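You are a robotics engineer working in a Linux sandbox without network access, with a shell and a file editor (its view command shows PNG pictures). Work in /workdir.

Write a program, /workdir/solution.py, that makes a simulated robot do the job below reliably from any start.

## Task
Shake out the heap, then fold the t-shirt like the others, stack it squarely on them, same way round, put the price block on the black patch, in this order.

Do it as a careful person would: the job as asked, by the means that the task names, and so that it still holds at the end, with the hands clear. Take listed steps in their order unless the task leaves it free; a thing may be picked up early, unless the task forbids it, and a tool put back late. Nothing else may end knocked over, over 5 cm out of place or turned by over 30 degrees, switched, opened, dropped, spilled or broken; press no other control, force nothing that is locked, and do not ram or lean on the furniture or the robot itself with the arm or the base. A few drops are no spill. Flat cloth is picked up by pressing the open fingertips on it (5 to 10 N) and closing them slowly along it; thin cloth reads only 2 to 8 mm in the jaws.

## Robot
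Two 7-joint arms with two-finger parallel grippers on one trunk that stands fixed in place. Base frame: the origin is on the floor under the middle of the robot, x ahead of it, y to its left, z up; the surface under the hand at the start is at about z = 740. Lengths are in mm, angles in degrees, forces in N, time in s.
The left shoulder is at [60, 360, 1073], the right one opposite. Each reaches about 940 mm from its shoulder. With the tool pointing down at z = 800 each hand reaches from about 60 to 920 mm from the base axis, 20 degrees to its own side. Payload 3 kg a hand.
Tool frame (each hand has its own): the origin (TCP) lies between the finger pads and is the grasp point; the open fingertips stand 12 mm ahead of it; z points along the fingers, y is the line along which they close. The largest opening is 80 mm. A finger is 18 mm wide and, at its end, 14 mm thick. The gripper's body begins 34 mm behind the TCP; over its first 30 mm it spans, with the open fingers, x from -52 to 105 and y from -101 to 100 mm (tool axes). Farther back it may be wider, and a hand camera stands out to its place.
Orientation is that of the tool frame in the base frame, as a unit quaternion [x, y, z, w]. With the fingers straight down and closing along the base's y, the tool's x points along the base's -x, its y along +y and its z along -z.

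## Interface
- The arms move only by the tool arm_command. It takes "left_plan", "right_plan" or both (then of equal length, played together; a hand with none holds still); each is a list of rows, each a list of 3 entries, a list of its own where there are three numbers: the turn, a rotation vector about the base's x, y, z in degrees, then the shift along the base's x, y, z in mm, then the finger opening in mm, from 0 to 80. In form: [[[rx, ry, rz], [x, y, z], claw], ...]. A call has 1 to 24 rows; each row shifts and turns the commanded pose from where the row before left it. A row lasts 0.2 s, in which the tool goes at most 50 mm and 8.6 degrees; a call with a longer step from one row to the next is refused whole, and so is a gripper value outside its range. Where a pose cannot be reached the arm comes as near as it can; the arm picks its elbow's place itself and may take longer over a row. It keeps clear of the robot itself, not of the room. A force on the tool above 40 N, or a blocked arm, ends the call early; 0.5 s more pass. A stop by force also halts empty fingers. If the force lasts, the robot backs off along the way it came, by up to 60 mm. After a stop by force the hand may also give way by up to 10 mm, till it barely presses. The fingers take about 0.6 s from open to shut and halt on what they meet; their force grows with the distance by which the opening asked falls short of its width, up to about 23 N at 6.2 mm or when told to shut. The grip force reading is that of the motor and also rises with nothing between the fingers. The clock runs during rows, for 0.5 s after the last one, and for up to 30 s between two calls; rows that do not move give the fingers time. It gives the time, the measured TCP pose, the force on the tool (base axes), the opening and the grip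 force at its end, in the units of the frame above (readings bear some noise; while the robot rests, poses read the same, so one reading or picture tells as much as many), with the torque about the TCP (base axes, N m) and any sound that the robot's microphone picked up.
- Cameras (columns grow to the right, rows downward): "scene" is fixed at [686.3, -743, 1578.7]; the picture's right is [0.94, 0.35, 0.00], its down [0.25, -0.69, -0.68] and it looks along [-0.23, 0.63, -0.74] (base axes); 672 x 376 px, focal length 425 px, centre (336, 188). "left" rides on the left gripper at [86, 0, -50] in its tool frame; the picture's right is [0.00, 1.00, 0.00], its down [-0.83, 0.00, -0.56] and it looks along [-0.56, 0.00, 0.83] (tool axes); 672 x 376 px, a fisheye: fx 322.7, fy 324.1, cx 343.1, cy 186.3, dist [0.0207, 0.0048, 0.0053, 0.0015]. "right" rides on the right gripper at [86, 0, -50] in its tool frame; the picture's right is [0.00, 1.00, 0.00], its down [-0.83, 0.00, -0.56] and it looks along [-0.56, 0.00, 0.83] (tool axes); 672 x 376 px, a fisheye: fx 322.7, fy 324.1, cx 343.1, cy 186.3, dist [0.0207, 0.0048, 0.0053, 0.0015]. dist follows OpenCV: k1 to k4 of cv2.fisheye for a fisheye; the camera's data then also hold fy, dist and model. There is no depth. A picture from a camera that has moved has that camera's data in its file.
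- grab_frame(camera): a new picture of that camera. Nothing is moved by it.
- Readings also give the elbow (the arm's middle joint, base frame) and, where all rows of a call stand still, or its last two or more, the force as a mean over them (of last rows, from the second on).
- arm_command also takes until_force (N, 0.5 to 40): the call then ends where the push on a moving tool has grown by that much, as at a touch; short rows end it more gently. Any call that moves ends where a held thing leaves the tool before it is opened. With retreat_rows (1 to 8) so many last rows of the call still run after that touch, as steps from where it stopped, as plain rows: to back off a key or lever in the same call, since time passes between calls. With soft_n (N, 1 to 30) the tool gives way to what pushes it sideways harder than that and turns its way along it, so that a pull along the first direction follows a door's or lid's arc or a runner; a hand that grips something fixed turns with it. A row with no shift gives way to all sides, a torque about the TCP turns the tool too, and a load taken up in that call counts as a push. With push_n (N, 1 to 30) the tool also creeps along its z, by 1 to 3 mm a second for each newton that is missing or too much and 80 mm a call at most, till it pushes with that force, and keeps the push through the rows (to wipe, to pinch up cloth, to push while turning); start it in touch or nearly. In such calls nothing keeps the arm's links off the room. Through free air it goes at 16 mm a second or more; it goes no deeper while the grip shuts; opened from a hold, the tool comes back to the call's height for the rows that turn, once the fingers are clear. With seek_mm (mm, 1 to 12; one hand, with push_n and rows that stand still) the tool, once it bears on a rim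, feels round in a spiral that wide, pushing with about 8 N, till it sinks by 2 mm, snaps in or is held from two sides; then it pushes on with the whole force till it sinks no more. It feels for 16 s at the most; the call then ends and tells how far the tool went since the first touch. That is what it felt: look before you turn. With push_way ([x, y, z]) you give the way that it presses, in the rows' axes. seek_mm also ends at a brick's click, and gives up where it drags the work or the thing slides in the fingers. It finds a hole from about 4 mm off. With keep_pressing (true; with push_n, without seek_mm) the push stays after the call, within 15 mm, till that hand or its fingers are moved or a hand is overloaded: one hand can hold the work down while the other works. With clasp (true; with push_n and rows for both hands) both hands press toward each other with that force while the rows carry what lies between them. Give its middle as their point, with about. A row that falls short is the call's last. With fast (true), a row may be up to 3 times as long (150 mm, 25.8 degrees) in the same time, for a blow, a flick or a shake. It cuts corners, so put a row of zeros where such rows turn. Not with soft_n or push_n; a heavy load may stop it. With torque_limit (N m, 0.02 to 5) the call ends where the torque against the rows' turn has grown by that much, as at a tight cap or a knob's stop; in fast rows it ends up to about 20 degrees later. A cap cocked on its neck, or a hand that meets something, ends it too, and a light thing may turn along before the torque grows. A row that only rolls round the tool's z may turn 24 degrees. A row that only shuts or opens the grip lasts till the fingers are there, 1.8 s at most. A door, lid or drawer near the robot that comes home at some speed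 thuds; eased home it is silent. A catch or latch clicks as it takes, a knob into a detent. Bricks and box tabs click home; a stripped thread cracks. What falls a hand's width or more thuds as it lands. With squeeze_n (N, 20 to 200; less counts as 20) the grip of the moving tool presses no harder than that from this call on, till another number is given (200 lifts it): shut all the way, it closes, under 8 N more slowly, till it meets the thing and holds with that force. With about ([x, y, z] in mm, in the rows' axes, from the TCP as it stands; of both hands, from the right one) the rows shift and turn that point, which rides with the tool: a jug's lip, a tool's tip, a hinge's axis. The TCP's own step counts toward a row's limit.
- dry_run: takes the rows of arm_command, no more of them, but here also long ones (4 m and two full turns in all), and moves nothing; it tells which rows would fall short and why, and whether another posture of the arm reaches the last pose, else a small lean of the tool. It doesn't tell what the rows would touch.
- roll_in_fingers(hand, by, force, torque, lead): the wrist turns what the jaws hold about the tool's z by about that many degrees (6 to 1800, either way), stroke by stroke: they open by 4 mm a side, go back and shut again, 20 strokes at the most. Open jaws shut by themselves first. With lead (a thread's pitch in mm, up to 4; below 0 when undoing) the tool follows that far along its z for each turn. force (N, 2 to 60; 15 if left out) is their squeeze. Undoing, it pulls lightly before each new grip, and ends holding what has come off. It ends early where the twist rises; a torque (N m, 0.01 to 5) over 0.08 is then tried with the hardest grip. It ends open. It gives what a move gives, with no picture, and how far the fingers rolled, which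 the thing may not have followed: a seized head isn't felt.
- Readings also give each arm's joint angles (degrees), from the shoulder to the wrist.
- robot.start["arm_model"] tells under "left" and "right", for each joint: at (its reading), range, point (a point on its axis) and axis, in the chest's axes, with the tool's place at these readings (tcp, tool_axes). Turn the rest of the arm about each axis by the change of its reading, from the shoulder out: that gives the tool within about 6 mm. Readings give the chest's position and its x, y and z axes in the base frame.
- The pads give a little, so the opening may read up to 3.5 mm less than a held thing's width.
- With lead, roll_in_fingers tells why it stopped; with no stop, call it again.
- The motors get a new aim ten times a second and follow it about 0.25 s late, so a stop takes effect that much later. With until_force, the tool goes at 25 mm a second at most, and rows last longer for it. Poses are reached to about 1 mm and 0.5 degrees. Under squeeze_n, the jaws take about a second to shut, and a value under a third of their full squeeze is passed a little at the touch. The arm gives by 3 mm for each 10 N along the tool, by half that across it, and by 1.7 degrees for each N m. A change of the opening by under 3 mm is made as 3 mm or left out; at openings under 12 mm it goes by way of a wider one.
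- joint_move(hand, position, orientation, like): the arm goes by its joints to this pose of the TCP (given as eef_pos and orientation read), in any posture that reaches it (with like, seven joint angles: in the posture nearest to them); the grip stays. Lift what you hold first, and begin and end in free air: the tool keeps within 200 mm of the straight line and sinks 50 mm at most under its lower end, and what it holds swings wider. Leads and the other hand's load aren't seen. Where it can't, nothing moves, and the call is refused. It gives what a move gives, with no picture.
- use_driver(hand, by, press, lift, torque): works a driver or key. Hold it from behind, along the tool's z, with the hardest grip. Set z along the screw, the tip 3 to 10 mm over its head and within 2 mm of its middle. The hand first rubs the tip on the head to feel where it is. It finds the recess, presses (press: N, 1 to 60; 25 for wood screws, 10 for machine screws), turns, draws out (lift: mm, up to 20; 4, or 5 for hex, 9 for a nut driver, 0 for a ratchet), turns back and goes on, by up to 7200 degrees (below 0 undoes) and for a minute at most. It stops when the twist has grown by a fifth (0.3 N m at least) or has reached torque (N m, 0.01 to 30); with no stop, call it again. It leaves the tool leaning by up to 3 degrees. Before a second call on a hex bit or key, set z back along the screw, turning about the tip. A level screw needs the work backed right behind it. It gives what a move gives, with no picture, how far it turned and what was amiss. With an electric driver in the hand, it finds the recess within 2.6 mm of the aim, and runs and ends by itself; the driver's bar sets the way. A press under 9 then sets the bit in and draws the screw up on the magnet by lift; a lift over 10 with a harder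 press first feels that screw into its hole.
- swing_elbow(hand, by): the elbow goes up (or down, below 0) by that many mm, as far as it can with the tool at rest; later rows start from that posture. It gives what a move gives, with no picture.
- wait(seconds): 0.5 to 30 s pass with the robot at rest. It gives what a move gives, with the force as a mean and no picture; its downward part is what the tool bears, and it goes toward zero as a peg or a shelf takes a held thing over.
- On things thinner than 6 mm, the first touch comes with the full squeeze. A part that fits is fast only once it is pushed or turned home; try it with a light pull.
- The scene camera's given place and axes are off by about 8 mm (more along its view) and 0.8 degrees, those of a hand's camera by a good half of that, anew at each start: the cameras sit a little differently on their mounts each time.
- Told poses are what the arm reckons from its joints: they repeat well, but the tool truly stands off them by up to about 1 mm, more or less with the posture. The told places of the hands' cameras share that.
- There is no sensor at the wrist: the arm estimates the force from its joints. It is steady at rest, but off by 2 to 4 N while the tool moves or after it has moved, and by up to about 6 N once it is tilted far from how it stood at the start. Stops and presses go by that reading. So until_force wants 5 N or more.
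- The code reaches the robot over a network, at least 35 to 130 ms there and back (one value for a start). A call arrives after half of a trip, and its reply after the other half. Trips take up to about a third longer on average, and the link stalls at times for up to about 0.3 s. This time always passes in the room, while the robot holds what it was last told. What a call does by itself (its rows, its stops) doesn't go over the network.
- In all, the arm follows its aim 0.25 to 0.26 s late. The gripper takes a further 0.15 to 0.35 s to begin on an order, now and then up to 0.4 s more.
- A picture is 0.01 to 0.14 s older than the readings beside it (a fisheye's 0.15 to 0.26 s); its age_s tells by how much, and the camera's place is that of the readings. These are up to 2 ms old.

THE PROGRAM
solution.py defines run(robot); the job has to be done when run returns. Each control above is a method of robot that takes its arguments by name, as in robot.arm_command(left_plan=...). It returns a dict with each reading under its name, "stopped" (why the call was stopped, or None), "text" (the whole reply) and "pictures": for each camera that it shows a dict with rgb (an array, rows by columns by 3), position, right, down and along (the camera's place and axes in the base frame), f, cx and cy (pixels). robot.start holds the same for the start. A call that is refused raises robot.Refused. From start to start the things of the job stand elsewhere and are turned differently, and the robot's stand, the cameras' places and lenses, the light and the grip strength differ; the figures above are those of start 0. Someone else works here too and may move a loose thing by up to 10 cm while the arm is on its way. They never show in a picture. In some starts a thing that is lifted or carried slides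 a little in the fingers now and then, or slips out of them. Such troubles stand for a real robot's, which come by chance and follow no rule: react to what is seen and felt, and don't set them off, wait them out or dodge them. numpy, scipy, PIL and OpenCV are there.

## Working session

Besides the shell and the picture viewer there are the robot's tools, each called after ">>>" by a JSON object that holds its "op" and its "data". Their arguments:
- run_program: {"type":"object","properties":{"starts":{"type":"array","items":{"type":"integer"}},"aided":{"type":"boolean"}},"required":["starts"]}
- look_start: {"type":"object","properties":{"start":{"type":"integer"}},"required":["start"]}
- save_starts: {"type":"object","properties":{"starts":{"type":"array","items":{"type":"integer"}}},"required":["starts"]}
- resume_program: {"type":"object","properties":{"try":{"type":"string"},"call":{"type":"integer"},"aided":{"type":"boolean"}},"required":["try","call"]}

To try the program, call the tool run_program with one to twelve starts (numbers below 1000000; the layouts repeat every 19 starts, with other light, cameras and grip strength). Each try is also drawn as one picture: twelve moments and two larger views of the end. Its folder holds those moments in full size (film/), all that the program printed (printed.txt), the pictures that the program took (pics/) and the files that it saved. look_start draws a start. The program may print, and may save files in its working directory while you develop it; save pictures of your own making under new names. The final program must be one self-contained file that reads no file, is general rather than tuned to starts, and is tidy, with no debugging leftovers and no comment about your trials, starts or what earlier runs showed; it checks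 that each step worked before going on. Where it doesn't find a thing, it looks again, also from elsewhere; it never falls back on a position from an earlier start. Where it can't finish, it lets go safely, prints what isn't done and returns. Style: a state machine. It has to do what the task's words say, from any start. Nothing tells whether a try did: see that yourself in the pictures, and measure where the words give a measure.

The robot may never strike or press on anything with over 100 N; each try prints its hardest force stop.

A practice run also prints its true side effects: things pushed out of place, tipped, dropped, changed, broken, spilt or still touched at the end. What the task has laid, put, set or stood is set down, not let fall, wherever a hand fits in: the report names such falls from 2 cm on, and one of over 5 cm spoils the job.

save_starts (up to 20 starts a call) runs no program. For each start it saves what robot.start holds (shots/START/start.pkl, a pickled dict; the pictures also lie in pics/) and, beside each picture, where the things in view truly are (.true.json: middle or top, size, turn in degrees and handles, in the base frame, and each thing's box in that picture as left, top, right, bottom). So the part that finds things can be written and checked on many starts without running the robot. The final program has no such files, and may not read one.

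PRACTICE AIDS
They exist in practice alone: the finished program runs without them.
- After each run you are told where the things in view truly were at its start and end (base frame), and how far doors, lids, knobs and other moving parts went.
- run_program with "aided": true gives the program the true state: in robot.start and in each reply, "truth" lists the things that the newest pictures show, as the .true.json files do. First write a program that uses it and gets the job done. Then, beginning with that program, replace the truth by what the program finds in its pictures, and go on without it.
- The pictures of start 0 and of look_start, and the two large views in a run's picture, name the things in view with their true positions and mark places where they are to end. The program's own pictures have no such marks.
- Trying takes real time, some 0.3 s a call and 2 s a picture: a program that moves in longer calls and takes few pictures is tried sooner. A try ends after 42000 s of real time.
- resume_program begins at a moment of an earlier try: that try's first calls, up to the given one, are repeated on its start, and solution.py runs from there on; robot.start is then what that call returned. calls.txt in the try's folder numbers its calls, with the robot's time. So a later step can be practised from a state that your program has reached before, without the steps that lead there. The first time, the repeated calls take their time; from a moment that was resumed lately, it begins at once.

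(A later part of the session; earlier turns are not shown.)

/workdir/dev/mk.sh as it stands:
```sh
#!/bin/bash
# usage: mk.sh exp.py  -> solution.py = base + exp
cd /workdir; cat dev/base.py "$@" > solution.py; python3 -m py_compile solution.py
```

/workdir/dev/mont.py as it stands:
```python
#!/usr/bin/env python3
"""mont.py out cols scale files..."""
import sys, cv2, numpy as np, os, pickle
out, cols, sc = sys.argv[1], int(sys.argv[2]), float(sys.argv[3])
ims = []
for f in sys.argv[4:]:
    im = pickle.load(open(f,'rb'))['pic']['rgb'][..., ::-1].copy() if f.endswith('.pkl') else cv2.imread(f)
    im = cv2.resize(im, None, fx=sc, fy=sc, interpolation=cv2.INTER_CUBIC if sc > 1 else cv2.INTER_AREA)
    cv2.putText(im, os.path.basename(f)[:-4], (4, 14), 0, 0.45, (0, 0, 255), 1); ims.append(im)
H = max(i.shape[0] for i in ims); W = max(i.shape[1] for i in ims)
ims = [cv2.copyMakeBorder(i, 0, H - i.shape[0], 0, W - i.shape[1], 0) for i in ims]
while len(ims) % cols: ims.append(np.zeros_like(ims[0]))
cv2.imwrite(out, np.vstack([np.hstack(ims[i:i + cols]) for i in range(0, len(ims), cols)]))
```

>>> {"op": "run_program", "data": {"starts": [0,2,7], "aided": true}}

```text
start 0: the program ran to its end; ended at 18 s after 11 calls; force stops 0; side effects: tee is still touched; picture: runs/003_start0/film.png
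truly, at the start (base frame, mm): green t-shirt middle [748.0, 158.0, 775.0], its own corners (two of the hem, then the upper outer ends) [[649.0, 172.0, 742.0], [728.0, 127.0, 741.0], [791.0, 66.0, 741.0], [750.0, 262.0, 741.0]], the middle of its top edge [853.0, 161.0, 748.0], 23% lying open; price block middle [343.0, -235.0, 755.0], turned -92.0 degrees; black patch top [413.0, -412.0, 754.0], turned -90.0 degrees; folded green t-shirt middle [578.0, -417.0, 782.0], turned -89.0 degrees; pine display board middle [533.0, -413.0, 747.0], turned -90.0 degrees; folded green t-shirt middle [584.0, -411.0, 762.0], turned -92.0 degrees
truly, at the end (base frame, mm): green t-shirt middle [588.0, 80.0, 1087.0], its own corners (two of the hem, then the upper outer ends) [[616.0, 159.0, 1047.0], [543.0, 30.0, 899.0], [602.0, 83.0, 908.0], [595.0, 95.0, 1300.0]], the middle of its top edge [638.0, 50.0, 1102.0], 14% lying open; price block middle [343.0, -235.0, 755.0], turned -92.0 degrees; black patch top [413.0, -412.0, 754.0], turned -90.0 degrees; folded green t-shirt middle [578.0, -417.0, 782.0], turned -89.0 degrees; pine display board middle [533.0, -413.0, 747.0], turned -90.0 degrees; folded green t-shirt middle [584.0, -411.0, 762.0], turned -92.0 degrees
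[1s sim 2.0]  stop=None | l [760.6, 241.9, 930.8] F[1.8, 0.1, 0.7] w50.0 g0.0 | r [451.5, -295.0, 1036.1] F[-0.4, -0.4, -0.2] w80.0 g0.0
   truth 01 {'centre': [748.0, 158.0, 775.0], 'top_z': 860.0, 'own_corners': [[649.0, 172.0, 742.0], [728.0, 127.0, 741.0], [791.0, 66.0, 741.0], [750.0, 262.0, 741.0]], 'lies_open': 0.23, 'neck': [853.0, 161.0, 748.0]}
[6s sim 3.2] above stop=None | l [760.5, 241.6, 799.8] F[1.1, 0.4, 0.9] w50.0 g0.1 | r [451.6, -294.9, 1036.0] F[-0.5, -0.7, 0.1] w80.0 g0.0
[13s sim 4.0] near stop=None | l [759.4, 242.4, 760.6] F[0.6, 1.3, 3.6] w50.0 g0.1 | r [451.6, -294.8, 1036.2] F[0.9, -1.0, -0.2] w80.0 g0.1
[24s sim 5.2] press stop=None | l [759.5, 242.4, 760.4] F[2.7, 1.5, 6.1] w50.0 g0.1 | r [451.6, -294.8, 1036.0] F[0.3, -0.9, 0.1] w80.0 g0.1
[93s sim 13.4] close stop=None | l [760.1, 241.4, 757.4] F[3.3, 0.8, 6.7] w2.5 g5.5 | r [451.6, -294.9, 1036.0] F[0.4, -1.0, 0.1] w80.0 g0.1
   truth 02 {'centre': [750.0, 165.0, 762.0], 'top_z': 823.0, 'own_corners': [[649.0, 172.0, 742.0], [728.0, 127.0, 741.0], [791.0, 73.0, 744.0], [749.0, 254.0, 741.0]], 'lies_open': 0.23, 'neck': [854.0, 171.0, 749.0]}
[117s sim 17.4] lift stop=None | l [598.2, 80.6, 1325.3] F[2.2, 1.4, 0.6] w2.3 g4.4 | r [399.3, -380.8, 1129.4] F[-1.3, -1.6, -1.9] w80.0 g0.1
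   truth 03 {'centre': [580.0, 75.0, 1087.0], 'top_z': 1318.0, 'own_corners': [[615.0, 148.0, 1044.0], [524.0, 27.0, 902.0], [581.0, 70.0, 909.0], [595.0, 95.0, 1300.0]], 'lies_open': 0.14, 'neck': [633.0, 41.0, 1102.0]}
   truth 04 {'centre': [583.0, 77.0, 1087.0], 'top_z': 1318.0, 'own_corners': [[615.0, 152.0, 1045.0], [530.0, 26.0, 901.0], [591.0, 74.0, 909.0], [595.0, 95.0, 1300.0]], 'lies_open': 0.14, 'neck': [634.0, 45.0, 1102.0]}
   truth 05 {'centre': [587.0, 79.0, 1087.0], 'top_z': 1318.0, 'own_corners': [[615.0, 157.0, 1046.0], [539.0, 28.0, 899.0], [599.0, 80.0, 908.0], [595.0, 95.0, 1300.0]], 'lies_open': 0.14, 'neck': [636.0, 49.0, 1102.0]}

start 2: the program ran to its end; ended at 11 s after 10 calls; force stops 0; side effects: tee is still touched; picture: runs/003_start2/film.png
truly, at the start (base frame, mm): green t-shirt middle [664.0, 80.0, 775.0], its own corners (two of the hem, then the upper outer ends) [[580.0, 27.0, 742.0], [669.0, 44.0, 741.0], [756.0, 38.0, 741.0], [599.0, 161.0, 741.0]], the middle of its top edge [743.0, 150.0, 748.0], 23% lying open; price block middle [315.0, -329.0, 755.0], turned -98.0 degrees; black patch top [337.0, -526.0, 754.0], turned -98.0 degrees; folded green t-shirt middle [499.0, -553.0, 782.0], turned -97.0 degrees; pine display board middle [455.0, -543.0, 747.0], turned -98.0 degrees; folded green t-shirt middle [504.0, -549.0, 762.0], turned -99.0 degrees
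truly, at the end (base frame, mm): green t-shirt middle [590.0, 84.0, 1063.0], its own corners (two of the hem, then the upper outer ends) [[587.0, 83.0, 1311.0], [574.0, 121.0, 1058.0], [533.0, 115.0, 870.0], [659.0, 114.0, 1010.0]], the middle of its top edge [551.0, 27.0, 925.0], 11% lying open; price block middle [315.0, -329.0, 755.0], turned -98.0 degrees; black patch top [337.0, -526.0, 754.0], turned -98.0 degrees; folded green t-shirt middle [499.0, -553.0, 782.0], turned -97.0 degrees; folded green t-shirt middle [504.0, -549.0, 762.0], turned -99.0 degrees; pine display board middle [455.0, -543.0, 747.0], turned -98.0 degrees
[1s sim 2.2]  stop=None | l [593.7, 35.7, 930.0] F[-0.3, -1.3, 1.1] w50.0 g0.0 | r [392.6, -386.8, 1050.4] F[0.3, 0.5, 0.6] w79.9 g0.1
   truth 01 {'centre': [664.0, 80.0, 775.0], 'top_z': 860.0, 'own_corners': [[580.0, 27.0, 742.0], [669.0, 44.0, 741.0], [756.0, 38.0, 741.0], [599.0, 161.0, 741.0]], 'lies_open': 0.23, 'neck': [743.0, 150.0, 748.0]}
[6s sim 3.5] above stop=None | l [591.9, 34.3, 799.5] F[-1.5, -0.4, -0.6] w50.0 g0.1 | r [392.9, -387.0, 1050.2] F[-0.4, 0.5, 0.4] w79.9 g0.2
[11s sim 4.4] near stop=None | l [594.6, 34.2, 755.6] F[-1.8, 0.1, 8.6] w49.9 g0.1 | r [392.6, -386.9, 1050.3] F[-1.0, 0.2, 0.3] w79.9 g0.1
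[28s sim 6.6] close stop=None | l [594.9, 33.8, 755.8] F[-0.3, 0.0, 9.4] w3.1 g37.0 | r [392.6, -387.0, 1050.3] F[-1.0, -0.1, 0.5] w79.9 g0.1
   truth 02 {'centre': [662.0, 80.0, 772.0], 'top_z': 858.0, 'own_corners': [[588.0, 24.0, 742.0], [669.0, 44.0, 742.0], [756.0, 38.0, 741.0], [599.0, 161.0, 741.0]], 'lies_open': 0.22, 'neck': [743.0, 150.0, 748.0]}
[57s sim 10.5] lift stop=None | l [597.9, 82.1, 1325.8] F[0.1, -1.8, -0.1] w2.9 g36.8 | r [400.0, -379.7, 1129.6] F[-0.1, 0.1, -1.5] w79.9 g0.1
   truth 03 {'centre': [596.0, 89.0, 1065.0], 'top_z': 1323.0, 'own_corners': [[586.0, 83.0, 1312.0], [584.0, 128.0, 1060.0], [560.0, 138.0, 871.0], [662.0, 116.0, 1012.0]], 'lies_open': 0.11, 'neck': [559.0, 29.0, 925.0]}
   truth 04 {'centre': [594.0, 87.0, 1064.0], 'top_z': 1323.0, 'own_corners': [[586.0, 83.0, 1312.0], [581.0, 126.0, 1060.0], [552.0, 131.0, 871.0], [663.0, 116.0, 1012.0]], 'lies_open': 0.11, 'neck': [553.0, 30.0, 925.0]}
   truth 05 {'centre': [591.0, 85.0, 1064.0], 'top_z': 1323.0, 'own_corners': [[586.0, 83.0, 1312.0], [576.0, 122.0, 1059.0], [540.0, 121.0, 870.0], [661.0, 115.0, 1011.0]], 'lies_open': 0.11, 'neck': [551.0, 29.0, 925.0]}

start 7: the program ran to its end; ended at 14 s after 10 calls; force stops 1, the hardest at 50 N; side effects: tee is still touched; picture: runs/003_start7/film.png
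truly, at the start (base frame, mm): green t-shirt middle [718.0, 173.0, 775.0], its own corners (two of the hem, then the upper outer ends) [[619.0, 163.0, 742.0], [707.0, 139.0, 741.0], [782.0, 95.0, 741.0], [695.0, 275.0, 741.0]], the middle of its top edge [819.0, 202.0, 748.0], 23% lying open; price block middle [366.0, -252.0, 755.0], turned -103.0 degrees; black patch top [405.0, -427.0, 754.0], turned -96.0 degrees; folded green t-shirt middle [569.0, -448.0, 782.0], turned -95.0 degrees; folded green t-shirt middle [574.0, -444.0, 762.0], turned -97.0 degrees; pine display board middle [524.0, -440.0, 747.0], turned -96.0 degrees
truly, at the end (base frame, mm): green t-shirt middle [585.0, 70.0, 1097.0], its own corners (two of the hem, then the upper outer ends) [[558.0, 147.0, 1058.0], [573.0, -4.0, 911.0], [582.0, 74.0, 912.0], [586.0, 81.0, 1316.0]], the middle of its top edge [663.0, 56.0, 1115.0], 14% lying open; price block middle [366.0, -252.0, 755.0], turned -103.0 degrees; black patch top [405.0, -427.0, 754.0], turned -96.0 degrees; folded green t-shirt middle [569.0, -448.0, 782.0], turned -95.0 degrees; pine display board middle [524.0, -440.0, 747.0], turned -96.0 degrees; folded green t-shirt middle [574.0, -444.0, 762.0], turned -97.0 degrees
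[1s sim 1.8]  stop=None | l [707.3, 263.0, 930.1] F[-0.1, -1.6, 0.3] w50.1 g0.0 | r [548.5, -364.6, 1041.0] F[0.6, 1.3, -0.9] w80.1 g0.1
   truth 01 {'centre': [718.0, 173.0, 775.0], 'top_z': 860.0, 'own_corners': [[619.0, 163.0, 742.0], [707.0, 139.0, 741.0], [782.0, 95.0, 741.0], [695.0, 275.0, 741.0]], 'lies_open': 0.23, 'neck': [819.0, 202.0, 748.0]}
[5s sim 3.0] above stop=None | l [706.9, 263.0, 800.3] F[-0.5, -0.5, 0.5] w50.1 g0.1 | r [548.4, -364.6, 1041.0] F[0.3, 2.0, 0.8] w80.1 g0.0
[13s sim 4.2] near stop=stopped in row 2 (left hand): the force on the tool passed its limit at 50 N (the readings are from after the stop); the commanded pose is now the measured one | l [707.9, 262.7, 755.0] F[-0.3, 0.8, 0.8] w49.8 g0.0 | r [548.7, -364.7, 1040.8] F[1.2, 1.7, -0.1] w80.1 g0.0
[58s sim 9.7] close stop=None | l [707.8, 262.2, 755.2] F[-0.5, 0.4, -0.2] w2.7 g6.6 | r [548.6, -364.6, 1040.9] F[1.0, 1.8, -0.2] w80.1 g0.0
   truth 02 {'centre': [720.0, 176.0, 765.0], 'top_z': 831.0, 'own_corners': [[618.0, 163.0, 742.0], [707.0, 138.0, 741.0], [784.0, 97.0, 743.0], [694.0, 263.0, 741.0]], 'lies_open': 0.23, 'neck': [821.0, 202.0, 749.0]}
[82s sim 13.5] lift stop=None | l [600.5, 81.3, 1330.1] F[-0.9, 1.2, -2.6] w2.7 g6.2 | r [400.5, -379.9, 1128.8] F[0.9, 3.6, -2.1] w80.1 g0.0
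   truth 03 {'centre': [583.0, 71.0, 1096.0], 'top_z': 1344.0, 'own_corners': [[558.0, 149.0, 1057.0], [564.0, 0.0, 910.0], [577.0, 72.0, 913.0], [587.0, 81.0, 1316.0]], 'lies_open': 0.14, 'neck': [658.0, 51.0, 1114.0]}
   truth 04 {'centre': [583.0, 70.0, 1097.0], 'top_z': 1344.0, 'own_corners': [[557.0, 148.0, 1058.0], [567.0, -3.0, 911.0], [579.0, 71.0, 913.0], [586.0, 81.0, 1316.0]], 'lies_open': 0.14, 'neck': [659.0, 53.0, 1114.0]}
   truth 05 {'centre': [584.0, 70.0, 1097.0], 'top_z': 1344.0, 'own_corners': [[558.0, 148.0, 1058.0], [571.0, -4.0, 911.0], [581.0, 73.0, 912.0], [586.0, 81.0, 1316.0]], 'lies_open': 0.14, 'neck': [662.0, 54.0, 1115.0]}
```

```bash
cd /workdir; ls runs
```

```text
002_start0
003_start0
003_start2
003_start7
```

```bash
cd /workdir; dev/mont.py /tmp/m.png 3 0.9 runs/003_start{0,2,7}/v_01*.pkl runs/003_start{0,2,7}/v_02*.pkl runs/003_start{0,2,7}/v_03*.pkl runs/003_start{0,2,7}/v_05*.pkl
```

```text
(no output)
```

View /tmp/m.png

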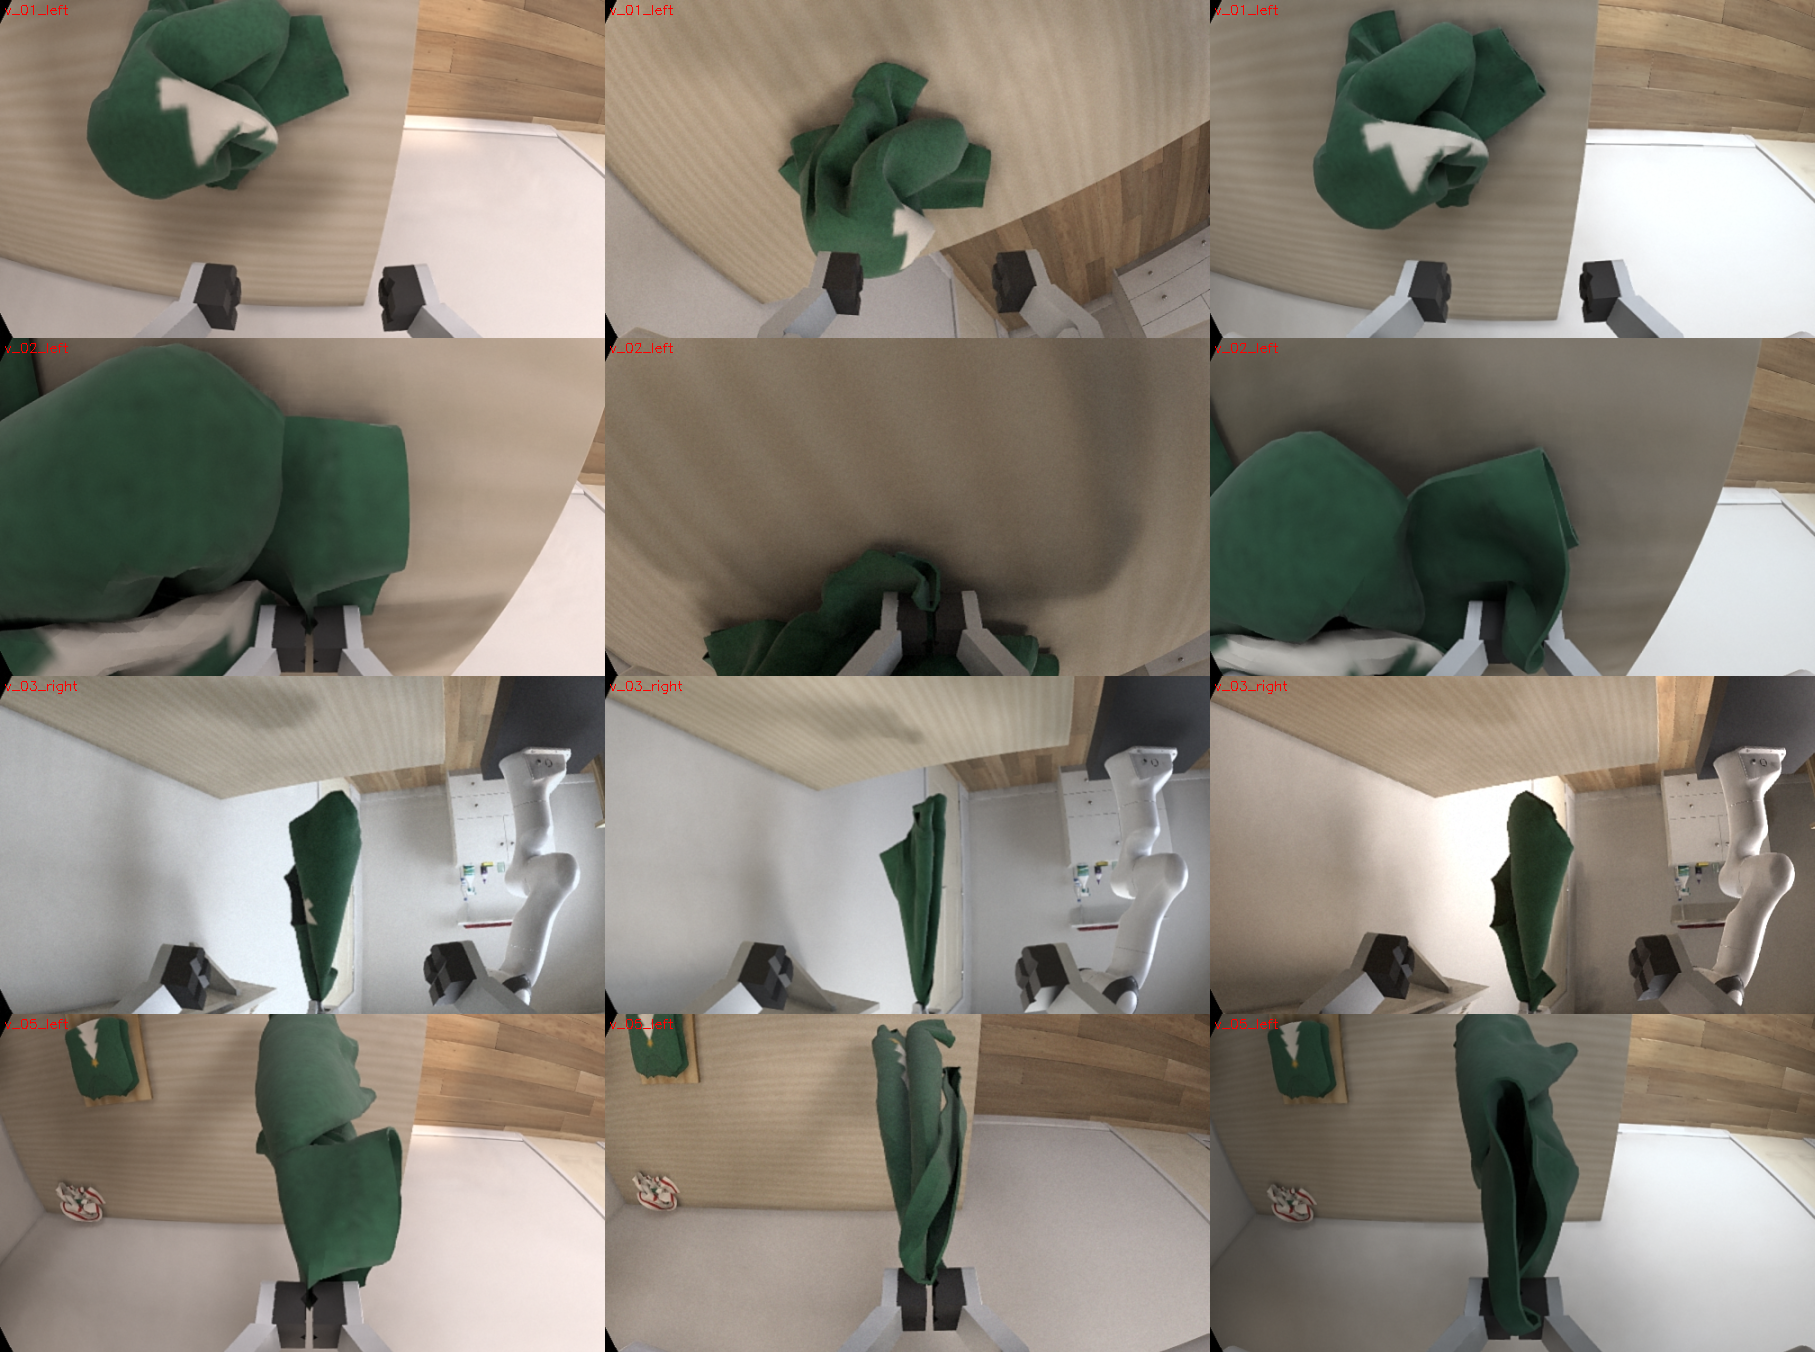

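```bash
cd /workdir
cat > dev/base.py <<'EOF'
import time, json, pickle, math
import numpy as np, cv2
from scipy.spatial.transform import Rotation as Rot
from scipy import ndimage as ndi

TABLE = 740.0
DOWN = Rot.from_quat([0, 1, 0, 0])
SH = {'left': np.array([60., 360., 1073.]), 'right': np.array([60., -360., 1073.])}
OTHER = {'left': 'right', 'right': 'left'}
SIDE = {'left': 1, 'right': -1}
LOG = None
def log(*a):
    global LOG
    if LOG is None: LOG = open('log.txt', 'w')
    print(*a, file=LOG, flush=True)
def V(*a): return np.array(a, float)
def at(p, z): return np.array([p[0], p[1], z], float)
def unit(v):
    v = np.asarray(v, float); return v / (np.linalg.norm(v) + 1e-12)
def dirv(a): return V(math.cos(math.radians(a)), math.sin(math.radians(a)))
def ang(v): return math.degrees(math.atan2(v[1], v[0]))
def perp(v): return V(-v[1], v[0])
def wrap(a, period=360): return (a + period / 2) % period - period / 2
def down(yaw=0.0, tilt=0.0, toward=None):
    """fingers lean by tilt toward the direction (default: yaw)"""
    d = dirv(yaw) if toward is None else unit(toward[:2])
    return Rot.from_rotvec(V(d[1], -d[0], 0) * tilt, degrees=True) * Rot.from_euler('z', yaw, degrees=True) * DOWN
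def azim(h, p): return ang(np.asarray(p[:2]) - SH[h][:2])
def jaw_yaw(h, p, d, near=None):
    """yaw that closes along d"""
    ref = azim(h, p) if near is None else near
    return ref + wrap(ang(d) - 90 - ref, 180)

def project(pic, P):
    d = np.asarray(P, float) - pic['position']
    x, y, z = d @ pic['right'], d @ pic['down'], d @ pic['along']
    if pic.get('model') == 'fisheye':
        r = np.hypot(x, y) + 1e-9; th = np.arctan2(r, z); k = pic['dist']; t2 = th * th
        td = th * (1 + t2 * (k[0] + t2 * (k[1] + t2 * (k[2] + t2 * k[3]))))
        u, v = pic['cx'] + pic['f'] * td * x / r, pic['cy'] + pic['fy'] * td * y / r
        bad = th > 1.1
    else:
        u, v = pic['cx'] + pic['f'] * x / z, pic['cy'] + pic['f'] * y / z; bad = z < 1
    return np.where(bad, -99, u), np.where(bad, -99, v)
class Map:
    def __init__(s, c, half=360, res=2.0):
        s.c = np.array(c[:2], float); s.res = res; s.n = int(2 * half / res)
        i = np.arange(s.n); s.XY = s.xy(np.dstack(np.meshgrid(i, i)))
    def xy(s, cr): return s.c + (s.n / 2 - np.asarray(cr, float)[..., ::-1]) * s.res
    def px(s, p): return (s.n / 2 - (np.asarray(p, float)[..., :2] - s.c) / s.res)[..., ::-1]
    def warp(s, pic, z, img=None):
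        u, v = project(pic, np.dstack([s.XY, np.full(s.XY.shape[:2], z)]))
        return cv2.remap(np.ascontiguousarray(pic['rgb'] if img is None else img), u.astype('f4'), v.astype('f4'), cv2.INTER_LINEAR)
def green(rgb):
    f = cv2.GaussianBlur(rgb.astype('f4'), (0, 0), 0.8) + 4
    return (np.log(f[..., 1] / f[..., 0]) > 0.13) & (np.log(f[..., 1] / f[..., 2]) > 0.03)
def blob(m, mp, avoid=None):
    if avoid is not None: m = m & (np.linalg.norm(mp.XY - avoid[:2], axis=2) > 150)
    m = cv2.morphologyEx(m.astype('u1'), cv2.MORPH_OPEN, np.ones((2, 2), 'u1'))
    m = cv2.morphologyEx(m, cv2.MORPH_CLOSE, np.ones((3, 3), 'u1'))
    lab, n = ndi.label(m)
    return ndi.binary_fill_holes(lab == 1 + np.argmax(np.bincount(lab.ravel())[1:]))

class Bot:
    def __init__(s, robot):
        s.r = robot; s.last = robot.start; s.t0 = time.time(); s.n = 0; s.k = 0
        s.grip = {h: (s.last[h + '_width'] if s.last[h + '_width'] > 20 else 0.0) for h in ('left', 'right')}
        s.grip = {h: min(80., g) for h, g in s.grip.items()}
        s.aim = {}
    def pos(s, h): return np.array(s.last[h + '_eef_pos'], float)
    def rot(s, h): return Rot.from_quat(s.last[h + '_orientation'])
    def yaw(s, h):
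        y = s.rot(h).apply([0, 1, 0]); a = azim(h, s.pos(h)) - 45 * SIDE[h]
        return a + wrap(ang(y) - 90 - a)
    def log(s, tag=''):
        l = s.last
        log(f"#{s.k} [{time.time()-s.t0:.0f}s sim {l['time_s']:.1f}] {tag}", *[f"| {h[0]} {np.round(l[h+'_eef_pos'],1).tolist()} F{l[h+'_contact_force']} w{l[h+'_width']} g{l[h+'_gripper_force']}" for h in ('left', 'right')])
        for line in l['text'].split('\n'):
            if not line.startswith(('left_', 'right_', 'chest', 'time_s', 'left joints', 'right joints', 'truth')): log('      >>', line[:400])
    def cmd(s, tag='', **kw):
        s.k += 1; s.last = s.r.arm_command(**kw); s.log(tag)
        if s.last['stopped']: s.aim = {}
        return s.last
    def path(s, paths, tag='', step=45., turn=8., **kw):
        """paths: hand -> list of (pos, rot, grip, step); None keeps."""
        cur = {h: s.aim.get(h, (s.pos(h), s.rot(h))) for h in paths}
        rows = {h: [] for h in paths}
        for i in range(len(next(iter(paths.values())))):
            seg = {}; n = 1
            for h in paths:
                p, r, g, st = (list(paths[h][i]) + [None, None, None])[:4]
                p = cur[h][0] if p is None else np.array(p, float); r = cur[h][1] if r is None else r
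                if g is not None: s.grip[h] = float(g)
                d = p - cur[h][0]; w = (r * cur[h][1].inv()).as_rotvec(degrees=True)
                n = max(n, math.ceil(np.linalg.norm(d) / (st or step)), math.ceil(np.linalg.norm(w) / turn))
                seg[h] = (d, w); cur[h] = (p, r)
            for h in paths:
                rows[h] += [[(seg[h][1] / n).tolist(), (seg[h][0] / n).tolist(), s.grip[h]]] * n
        N = len(next(iter(rows.values())))
        s.aim.update(cur)
        for a in range(0, N, 24):
            s.cmd(tag, **{h + '_plan': rows[h][a:a + 24] for h in rows}, **kw)
            if s.last['stopped']: break
        for h in paths:
            e = np.linalg.norm(s.pos(h) - cur[h][0])
            if e > 8: log(f'      !! {h} off by {e:.0f}'); s.aim.pop(h, None)
        return s.last
    def go(s, h, p=None, r=None, g=None, **kw): return s.path({h: [(p, r, g)]}, **kw)
    def hold(s, grips, tag='grip', **kw):
        for h in grips: s.grip[h] = float(grips[h][-1])
        return s.cmd(tag, **{h + '_plan': [[[0, 0, 0], [0, 0, 0], float(g)] for g in grips[h]] for h in grips}, **kw)
    def snap(s, cam, name=''):
        s.k += 1; r = s.r.grab_frame(camera=cam); p = r['pictures'][cam]
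        s.n += 1; s.seen = r
        s.name = name = f'{s.n:02d}{name}'
        pickle.dump({'pic': p, 'truth': r.get('truth'), 'read': {k: v for k, v in r.items() if k not in ('pictures', 'truth', 'arm_model')}}, open(f'v_{name}_{cam}.pkl', 'wb'))
        t = shirt(r)
        log(f'#{s.k} snap', name, {k: np.round(t[k], 2).tolist() for k in t if k in ('own_corners', 'neck', 'lies_open', 'top_z')} if t else '')
        return p
    def look_pose(s, h, c, height=430, yaw=None, lean=8):
        yaw = azim(h, c) if yaw is None else yaw
        r = down(yaw, lean + 6 - 34)
        cam = at(c[:2] - dirv(yaw) * height * math.tan(math.radians(lean)), TABLE + height)
        return cam - r.apply([86, 0, -50]), r
    def top(s, h, c, name='', z=744, avoid=None, marks=()):
        pic = s.snap(h, name); mp = Map(c); im = mp.warp(pic, z)
        m = blob(mp.warp(pic, z, green(pic['rgb']).astype('f4')) > .5, mp, avoid)
        vis = im[..., ::-1].copy(); t = shirt(s.seen)
        for x in range(-1000, 1500, 100):
            for y in range(-1000, 1000, 100): cv2.circle(vis, tuple(int(a) for a in mp.px(V(x, y))), 1, (0, 0, 0), -1)
        if t:
            for i, q in enumerate(t['own_corners'] + [t['neck']]): cv2.circle(vis, tuple(int(a) for a in mp.px(q)), 3, [(0, 0, 255), (0, 128, 255), (255, 0, 0), (255, 255, 0), (255, 0, 255)][i], 1)
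        cv2.imwrite(f't_{s.name}.png', vis)
        return mp, m
    def pinch(s, grips, w=36, z=752., tag='pinch'):
        """grips: hand -> (point, rot)"""
        s.path({h: [(at(p, 830), r, w), (at(p, 770),), (at(p, z), None, None, 5)] for h, (p, r) in grips.items()}, tag + ' down')
        s.hold({h: [0] for h in grips}, tag=tag + ' shut')
def things(r):
    t = r.get('truth') or []
    return t['things'] if isinstance(t, dict) else t
def thing(r, name):
    for t in things(r):
        if t['name'] == name: return t
def shirt(r): return thing(r, 'green t-shirt')
def tip(mp, m, d):
    """farthest point along d and the inward direction there"""
    P = mp.XY[m]; q = P[np.argmax(P @ d)]
    return q, unit(P[np.linalg.norm(P - q, axis=1) < 40].mean(0) - q)
EOF
cat > dev/e3.py <<'EOF'
def strip(b, h, O, name):
    """hand h holds a corner: lift, lay sideways, the other hand looks and finds the far tip"""
    sd = SIDE[h]; v = V(0, sd); o = OTHER[h]; r = down(-60 * sd)
    b.path({h: [(at(b.pos(h) * .7 + at(O, 0) * .3, 1000), None), (at(O - v * 130, 1250), r)], o: [(at(b.pos(o), 950), None, 80), (at(O - v * 480 - V(120, 0), 1100), down(0))]}, 'lift')
    lp, lr = b.look_pose(o, O - v * 60, yaw=0)
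    b.path({h: [(at(O - v * 210, 1200),), (at(O - v * 120, 1080),), (at(O + v * 200, 790),), (at(O + v * 250, 775),)]}, 'lay')
    b.go(o, lp, lr)
    mp, m = b.top(o, O, name)
    return tip(mp, m, -v)
def run(robot):
    b = Bot(robot)
    t = shirt(robot.start); c = V(*t['centre']); oc = np.array(t['own_corners'])
    k = {748: 0, 664: 1, 718: 2, 747: 3, 708: 4, 719: 5}[int(c[0])]
    O = V(560, c[1] - 150)
    q = oc[[3, 0, 3, 0, 2, 3][k]]
    d = unit((c - q)[:2])
    if k in (0, 2, 5): d = unit(dirv(ang(d) - 25))
    p = q[:2] + d * 8
    b.pinch({'left': (p, down(jaw_yaw('left', p, d if k != 5 else perp(d))))})
    b.snap('left', 'held')
    q, d = strip(b, 'left', O, 'strip1'); p = q + d * 8
    b.pinch({'right': (p, down(jaw_yaw('right', p, d, 60)))})
    b.snap('right', 'held')
    if k in (0, 1):
        b.hold({'left': [50]}); q, d = strip(b, 'right', O, 'strip2'); p = q + d * 8
        b.pinch({'left': (p, down(jaw_yaw('left', p, d, -60)))})
    L = np.linalg.norm(b.pos('left') - b.pos('right')) / 2
    log('half span', L)
    def both(x, z, L, st=None): return {h: (at(O + V(x, SIDE[h] * L), z), down(-80 * SIDE[h]), None, st) for h in SH}
    def seq(*w): return {h: [x[h] for x in w] for h in SH}
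    b.path(seq(both(60, 1180, L - 20)), 'up')
    b.path(seq(both(60, 1180, L + 30, 5)), 'stretch', until_force=5)
    L = np.linalg.norm(b.pos('left') - b.pos('right')) / 2 - 3; log('half span', L)
    b.snap('scene', 'hang')
    b.path(seq(both(60, 1260, L), both(60, 1260, L), both(60, 1160, L), both(60, 1160, L), both(60, 1260, L), both(60, 1260, L), both(60, 1160, L)), 'shake', step=140, fast=True)
    b.path(seq(both(190, 1160, L), both(130, 1050, L), both(-130, 800, L), both(-200, 768, L)), 'lay')
    b.hold({h: [50] for h in SH})
    lp, lr = b.look_pose('right', O, yaw=0)
    b.path({'left': [(b.pos('left') + V(-10, 20, 100),), (V(400, 400, 1000), down(0))], 'right': [(b.pos('right') + V(-10, -20, 100),), (lp, lr, 80)]})
    b.top('right', O, 'laid')
EOF
dev/mk.sh dev/e3.py
```

```text
(no output)
```

>>> {"op": "run_program", "data": {"starts": [0,2,7,11,12,13], "aided": true}}

```text
start 0: the program ran to its end; ended at 38 s after 26 calls; force stops 0; side effects: tee is still touched; pressed on the robot itself with the arm or base; picture: runs/004_start0/film.png
truly, at the start (base frame, mm): green t-shirt middle [748.0, 158.0, 775.0], its own corners (two of the hem, then the upper outer ends) [[649.0, 172.0, 742.0], [728.0, 127.0, 741.0], [791.0, 66.0, 741.0], [750.0, 262.0, 741.0]], the middle of its top edge [853.0, 161.0, 748.0], 23% lying open; price block middle [343.0, -235.0, 755.0], turned -92.0 degrees; black patch top [413.0, -412.0, 754.0], turned -90.0 degrees; folded green t-shirt middle [578.0, -417.0, 782.0], turned -89.0 degrees; pine display board middle [533.0, -413.0, 747.0], turned -90.0 degrees; folded green t-shirt middle [584.0, -411.0, 762.0], turned -92.0 degrees
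truly, at the end (base frame, mm): green t-shirt middle [530.0, 140.0, 1302.0], its own corners (two of the hem, then the upper outer ends) [[568.0, 216.0, 1241.0], [521.0, 185.0, 1135.0], [570.0, 146.0, 1150.0], [475.0, 39.0, 1391.0]], the middle of its top edge [522.0, 126.0, 1361.0], 16% lying open; price block middle [343.0, -235.0, 755.0], turned -92.0 degrees; black patch top [413.0, -412.0, 754.0], turned -90.0 degrees

start 2: the program ran to its end; ended at 40 s after 26 calls; force stops 0; side effects: none; picture: runs/004_start2/film.png
truly, at the start (base frame, mm): green t-shirt middle [664.0, 80.0, 775.0], its own corners (two of the hem, then the upper outer ends) [[580.0, 27.0, 742.0], [669.0, 44.0, 741.0], [756.0, 38.0, 741.0], [599.0, 161.0, 741.0]], the middle of its top edge [743.0, 150.0, 748.0], 23% lying open; price block middle [315.0, -329.0, 755.0], turned -98.0 degrees; black patch top [337.0, -526.0, 754.0], turned -98.0 degrees; folded green t-shirt middle [499.0, -553.0, 782.0], turned -97.0 degrees; pine display board middle [455.0, -543.0, 747.0], turned -98.0 degrees; folded green t-shirt middle [504.0, -549.0, 762.0], turned -99.0 degrees
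truly, at the end (base frame, mm): green t-shirt middle [760.0, 66.0, 773.0], its own corners (two of the hem, then the upper outer ends) [[718.0, 31.0, 741.0], [824.0, 5.0, 741.0], [824.0, 84.0, 747.0], [796.0, 67.0, 741.0]], the middle of its top edge [680.0, 119.0, 753.0], 17% lying open; price block middle [315.0, -329.0, 755.0], turned -98.0 degrees; black patch top [337.0, -526.0, 754.0], turned -98.0 degrees

start 7: the program ran to its end; ended at 36 s after 18 calls; force stops 1, the hardest at 66 N; side effects: lamp broken; picture: runs/004_start7/film.png
truly, at the start (base frame, mm): green t-shirt middle [718.0, 173.0, 775.0], its own corners (two of the hem, then the upper outer ends) [[619.0, 163.0, 742.0], [707.0, 139.0, 741.0], [782.0, 95.0, 741.0], [695.0, 275.0, 741.0]], the middle of its top edge [819.0, 202.0, 748.0], 23% lying open; price block middle [366.0, -252.0, 755.0], turned -103.0 degrees; black patch top [405.0, -427.0, 754.0], turned -96.0 degrees; folded green t-shirt middle [569.0, -448.0, 782.0], turned -95.0 degrees; folded green t-shirt middle [574.0, -444.0, 762.0], turned -97.0 degrees; pine display board middle [524.0, -440.0, 747.0], turned -96.0 degrees
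truly, at the end (base frame, mm): green t-shirt middle [558.0, 304.0, 755.0], its own corners (two of the hem, then the upper outer ends) [[618.0, 295.0, 794.0], [575.0, 339.0, 735.0], [645.0, 281.0, 741.0], [354.0, 280.0, 750.0]], the middle of its top edge [568.0, 232.0, 744.0], 33% lying open; price block middle [349.0, -158.0, 755.0], turned -105.0 degrees; black patch top [405.0, -427.0, 754.0], turned -96.0 degrees

start 11: the program ran to its end; ended at 33 s after 18 calls; force stops 0; side effects: none; picture: runs/004_start11/film.png
truly, at the start (base frame, mm): green t-shirt middle [747.0, 156.0, 775.0], its own corners (two of the hem, then the upper outer ends) [[647.0, 149.0, 742.0], [734.0, 122.0, 741.0], [808.0, 75.0, 741.0], [728.0, 258.0, 741.0]], the middle of its top edge [849.0, 179.0, 748.0], 22% lying open; price block middle [296.0, -247.0, 755.0], turned -76.0 degrees; black patch top [383.0, -473.0, 754.0], turned -84.0 degrees; folded green t-shirt middle [548.0, -461.0, 782.0], turned -83.0 degrees; folded green t-shirt middle [553.0, -452.0, 762.0], turned -86.0 degrees; pine display board middle [503.0, -461.0, 747.0], turned -84.0 degrees
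truly, at the end (base frame, mm): green t-shirt middle [747.0, 276.0, 771.0], its own corners (two of the hem, then the upper outer ends) [[699.0, 353.0, 707.0], [730.0, 338.0, 754.0], [706.0, 211.0, 741.0], [821.0, 292.0, 741.0]], the middle of its top edge [706.0, 281.0, 742.0], 17% lying open; price block middle [296.0, -247.0, 755.0], turned -76.0 degrees; black patch top [383.0, -473.0, 754.0], turned -84.0 degrees

start 12: the program ran to its end; ended at 37 s after 18 calls; force stops 1, the hardest at 58 N; side effects: none; picture: runs/004_start12/film.png
truly, at the start (base frame, mm): green t-shirt middle [708.0, 174.0, 775.0], its own corners (two of the hem, then the upper outer ends) [[609.0, 186.0, 742.0], [689.0, 143.0, 741.0], [753.0, 83.0, 741.0], [708.0, 278.0, 741.0]], the middle of its top edge [813.0, 179.0, 748.0], 22% lying open; price block middle [370.0, -248.0, 755.0], turned -96.0 degrees; black patch top [404.0, -445.0, 754.0], turned -94.0 degrees; folded green t-shirt middle [568.0, -460.0, 782.0], turned -93.0 degrees; pine display board middle [523.0, -453.0, 747.0], turned -94.0 degrees; folded green t-shirt middle [574.0, -455.0, 762.0], turned -95.0 degrees
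truly, at the end (base frame, mm): green t-shirt middle [592.0, 276.0, 754.0], its own corners (two of the hem, then the upper outer ends) [[632.0, 344.0, 734.0], [661.0, 281.0, 774.0], [354.0, 281.0, 751.0], [641.0, 262.0, 748.0]], the middle of its top edge [569.0, 208.0, 742.0], 38% lying open; price block middle [321.0, -247.0, 755.0], turned -76.0 degrees; black patch top [404.0, -445.0, 754.0], turned -94.0 degrees

start 13: the program ran to its end; ended at 39 s after 18 calls; force stops 0; side effects: none; picture: runs/004_start13/film.png
truly, at the start (base frame, mm): green t-shirt middle [719.0, 116.0, 775.0], its own corners (two of the hem, then the upper outer ends) [[625.0, 82.0, 742.0], [717.0, 80.0, 741.0], [801.0, 56.0, 741.0], [672.0, 209.0, 741.0]], the middle of its top edge [810.0, 168.0, 748.0], 23% lying open; price block middle [359.0, -289.0, 755.0], turned -106.0 degrees; black patch top [392.0, -460.0, 754.0], turned -91.0 degrees; folded green t-shirt middle [557.0, -467.0, 782.0], turned -90.0 degrees; pine display board middle [512.0, -462.0, 747.0], turned -91.0 degrees; folded green t-shirt middle [563.0, -462.0, 762.0], turned -92.0 degrees
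truly, at the end (base frame, mm): green t-shirt middle [559.0, 197.0, 756.0], its own corners (two of the hem, then the upper outer ends) [[584.0, 241.0, 742.0], [615.0, 239.0, 742.0], [731.0, 143.0, 743.0], [361.0, 244.0, 749.0]], the middle of its top edge [562.0, 269.0, 762.0], 37% lying open; price block middle [306.0, -275.0, 755.0], turned -122.0 degrees; black patch top [392.0, -460.0, 754.0], turned -91.0 degrees
```

```bash
cd /workdir; ls runs; cut -c1-260 runs/004_start0/log.txt
```

```text
002_start0
003_start0
003_start2
003_start7
004_start0
004_start11
004_start12
004_start13
004_start2
004_start7
#1 [32s sim 3.6] pinch down | l [747.3, 254.6, 755.3] F[1.3, 0.2, 3.9] w36.1 g0.0 | r [451.6, -294.9, 1036.0] F[0.2, 0.2, -1.0] w80.0 g0.1
#2 [70s sim 5.3] pinch shut | l [747.7, 254.3, 755.2] F[3.1, 0.1, 5.1] w3.6 g17.4 | r [451.6, -294.9, 1036.0] F[0.1, 0.4, -0.9] w80.0 g0.0
#3 snap 01held {'top_z': 848.0, 'own_corners': [[649.0, 172.0, 742.0], [729.0, 127.0, 741.0], [791.0, 67.0, 742.0], [748.0, 254.0, 744.0]], 'lies_open': 0.22, 'neck': [853.0, 160.0, 749.0]}
#4 [150s sim 9.5] lift | l [560.6, -121.6, 1249.8] F[1.6, 0.2, 0.0] w3.4 g16.5 | r [439.4, -472.3, 1100.4] F[1.4, -0.6, -3.1] w80.0 g0.0
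#5 [163s sim 10.4] lay | l [559.9, -131.3, 1242.9] F[0.8, 0.5, -0.5] w3.4 g17.0 | r [439.1, -471.7, 1099.7] F[1.0, -0.5, -2.3] w80.0 g0.0
      >> left hand out of reach, approached as far as the arm can: row 1 (row 1: the arm is stretched; short by 20.0 mm and 0.0 degrees)
      !! left off by 609
#6 [188s sim 12.4]  | l [560.2, -131.3, 1243.7] F[2.1, -0.1, -0.2] w3.4 g16.4 | r [439.7, -471.9, 1100.0] F[0.4, -0.7, -4.0] w80.0 g0.1
      >> the right forearm leant on something, up to 36 N
      >> stops so far: 1
      >> stopped in row 1 (right hand): the arm was blocked; the commanded pose is now the measured one
      !! right off by 438
#7 snap 02strip1 {'top_z': 1243.0, 'own_corners': [[634.0, -115.0, 960.0], [502.0, -113.0, 809.0], [567.0, -148.0, 820.0], [560.0, -131.0, 1233.0]], 'lies_open': 0.13, 'neck': [549.0, -189.0, 1018.0]}
#8 [250s sim 16.6] pinch down | l [560.1, -131.4, 1243.6] F[2.3, 0.4, 0.4] w3.4 g16.8 | r [626.6, -75.1, 752.1] F[-1.0, 0.4, -0.3] w36.5 g0.0
      >> stops so far: 1
#9 [273s sim 18.0] pinch shut | l [560.2, -131.4, 1243.6] F[2.2, 0.4, 0.5] w3.4 g16.8 | r [626.6, -75.2, 752.1] F[-1.2, -0.1, -1.1] w0.0 g15.5
      >> stops so far: 1
#10 snap 03held {'top_z': 1243.0, 'own_corners': [[667.0, 14.0, 1016.0], [573.0, -15.0, 827.0], [645.0, -12.0, 861.0], [560.0, -132.0, 1233.0]], 'lies_open': 0.15, 'neck': [602.0, -47.0, 1036.0]}
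#11 [302s sim 19.7] grip | l [560.2, -131.5, 1243.6] F[2.1, 0.1, 1.1] w50.4 g0.1 | r [626.6, -75.2, 752.1] F[-1.2, 0.0, -1.1] w0.0 g16.2
      >> stops so far: 1
#12 [332s sim 21.3] lift | l [559.8, -131.9, 1161.5] F[2.0, 0.6, -0.4] w80.0 g0.1 | r [622.9, -68.8, 822.7] F[-0.6, -0.1, -4.0] w0.0 g16.5
      >> left hand out of reach, approached as far as the arm can: row 3 (row 3: the arm would meet the other arm; short by 14.0 mm and 0.0 degrees)
      >> right hand out of reach, approached as far as the arm can: row 3 (row 3: the arm would meet the other arm; short by 12.0 mm and 0.0 degrees)
      >> the right wrist leant on something, up to 11 N
      >> stops so far: 2
      >> stopped in row 4 (left hand): the arm was blocked (arm near the other arm); the commanded pose is now the measured one
      !! right off by 479
      !! left off by 634
#13 [392s sim 25.2] lay | l [559.9, -131.6, 1163.1] F[2.2, 0.6, 1.2] w80.0 g0.1 | r [571.9, 160.1, 1122.7] F[-0.7, 0.6, -1.6] w0.0 g16.3
      >> right hand out of reach, approached as far as the arm can: row 9 (row 9: the arm would meet the other arm; short by 10.0 mm and 0.0 degrees)
      >> stops so far: 2
#14 [412s sim 26.4] lay | l [560.0, -131.7, 1162.9] F[3.6, 0.9, -1.1] w80.0 g0.2 | r [572.3, 77.8, 1078.6] F[-0.2, 0.6, -3.5] w0.0 g16.0
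      >> stops so far: 2
      !! right off by 441
#15 [441s sim 29.1]  | l [559.9, -63.8, 1140.5] F[11.5, -22.7, 8.4] w80.0 g0.1 | r [566.3, 88.9, 1073.1] F[-10.3, 23.9, -10.7] w0.0 g16.0
      >> left hand out of reach, approached as far as the arm can: row 4 (row 4: the arm would meet the other arm; short by 26.0 mm and 8.0 degrees)
      >> stops so far: 2
      !! left off by 140
#16 snap 04strip2 {'top_z': 1378.0, 'own_corners': [[588.0, 225.0, 1185.0], [551.0, 201.0, 1072.0], [591.0, 159.0, 1088.0], [486.0, 42.0, 1320.0]], 'lies_open': 0.17, 'neck': [531.0, 132.0, 1296.0]}
#17 [458s sim 30.8] pinch down | l [565.9, -75.9, 1127.8] F[1.3, -0.5, 2.2] w35.7 g0.1 | r [572.4, 78.0, 1073.0] F[-0.2, -0.5, -2.6] w0.0 g15.8
      >> left hand out of reach, approached as far as the arm can: row 1 (row 1: the arm would meet the other arm; short by 11.0 mm and 1.0 degrees)
      >> the left upper arm leant on something, up to 158 N
      >> hardest press of base, trunk or arm so far: 155 N
      >> stops so far: 3
      >> stopped in row 2 (right hand): the arm was blocked (forearm on the other arm); the commanded pose is now the measured one
      !! left off by 466
#18 [473s sim 32.0] pinch shut | l [567.6, -74.7, 1128.5] F[1.9, 2.4, 0.5] w0.0 g18.1 | r [571.4, 79.7, 1072.8] F[-0.3, -0.5, -2.6] w0.0 g16.4
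      >> the left upper arm leant on something, up to 25 N
      >> hardest press of base, trunk or arm so far: 155 N
      >> stops so far: 3
half span 82.09185404167701
#19 [479s sim 32.8] up | l [571.7, -63.7, 1133.2] F[3.3, -12.0, 3.1] w0.0 g18.0 | r [571.3, 75.6, 1080.9] F[-3.1, 12.5, -5.0] w0.0 g15.9
      >> right hand out of reach, approached as far as the arm can: row 1 (row 1: the arm would meet the other arm; short by 6.0 mm and 2.0 degrees)
      >> the left upper arm leant on something, up to 18 N
      >> hardest press of base, trunk or arm so far: 155 N
      >> stops so far: 3
      !! left off by 150
      !! right off by 170
#20 [486s sim 33.6] stretch | l [571.7, -63.4, 1133.5] F[1.6, 0.3, -0.1] w0.0 g18.4 | r [571.4, 75.9, 1081.4] F[-0.5, 0.0, -0.6] w0.0 g16.8
      >> the left upper arm leant on something, up to 22 N
      >> hardest press of base, trunk or arm so far: 155 N
      >> stops so far: 4
      >> stopped in row 2 (left hand): the arm was blocked (hand on the other arm); the commanded pose is now the measured one
      !! left off by 195
      !! right off by 211
half span 71.36227202015816
#21 snap 05hang {'top_z': 1386.0, 'own_corners': [[590.0, 211.0, 1190.0], [543.0, 188.0, 1080.0], [588.0, 145.0, 1095.0], [488.0, 32.0, 1329.0]], 'lies_open': 0.16, 'neck': [536.0, 120.0, 1304.0]}
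#22 [495s sim 34.6] shake | l [576.9, -49.9, 1148.6] F[5.3, -10.9, -1.3] w0.0 g17.9 | r [571.1, 73.3, 1089.7] F[-4.0, 11.7, -1.6] w0.0 g16.3
      >> right hand out of reach, approached as far as the arm can: row 1 (row 1: the arm would meet the other arm; short by 17.0 mm and 5.0 degrees)
      >> hardest press of base, trunk or arm so far: 155 N
      >> stops so far: 4
      !! left off by 137
      !! right off by 161
#23 [500s sim 35.2] lay | l [576.8, -49.6, 1148.5] F[1.4, 1.7, 0.2] w0.0 g18.5 | r [571.3, 73.0, 1089.5] F[-1.2, 0.2, -2.0] w0.0 g16.3
      >> left hand out of reach, approached as far as the arm can: row 1 (row 1: the arm would meet the other arm; short by 19.0 mm and 2.0 degrees)
      >> right hand out of reach, approached as far as the arm can: row 1 (row 1: the arm would meet the other arm; short by 21.0 mm and 5.0 degrees)
      >> hardest press of base, trunk or arm so far: 155 N
      >> stops so far: 5
      >> stopped in row 1 (left hand): the arm was blocked (hand on the other arm); the commanded pose is now the measured one
      !! left off by 457
      !! right off by 408
#24 [511s sim 36.6] grip | l [576.7, -49.4, 1148.5] F[1.0, 0.9, 0.4] w49.8 g0.2 | r [571.0, 73.4, 1089.3] F[-1.3, -0.3, -2.0] w49.8 g0.1
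      >> hardest press of base, trunk or arm so far: 155 N
      >> stops so far: 5
#25 [522s sim 37.5]  | l [568.5, -47.3, 1203.7] F[5.6, -19.2, 2.7] w48.1 g0.1 | r [562.2, 71.8, 1142.3] F[-6.7, 18.7, -5.0] w49.8 g0.0
      >> left hand out of reach, approached as far as the arm can: row 2 (row 2: the arm would meet the other arm; short by 13.0 mm and 0.0 degrees)
      >> right hand out of reach, approached as far as the arm can: row 2 (row 2: the arm would meet the other arm; short by 13.0 mm and 0.0 degrees)
      >> hardest press of base, trunk or arm so far: 155 N
      >> stops so far: 5
      !! left off by 520
      !! right off by 80
#26 snap 06laid {'top_z': 1445.0, 'own_corners': [[569.0, 216.0, 1241.0], [522.0, 184.0, 1135.0], [571.0, 146.0, 1150.0], [475.0, 39.0, 1391.0]], 'lies_open': 0.16, 'neck': [522.0, 126.0, 1361.0]}
```

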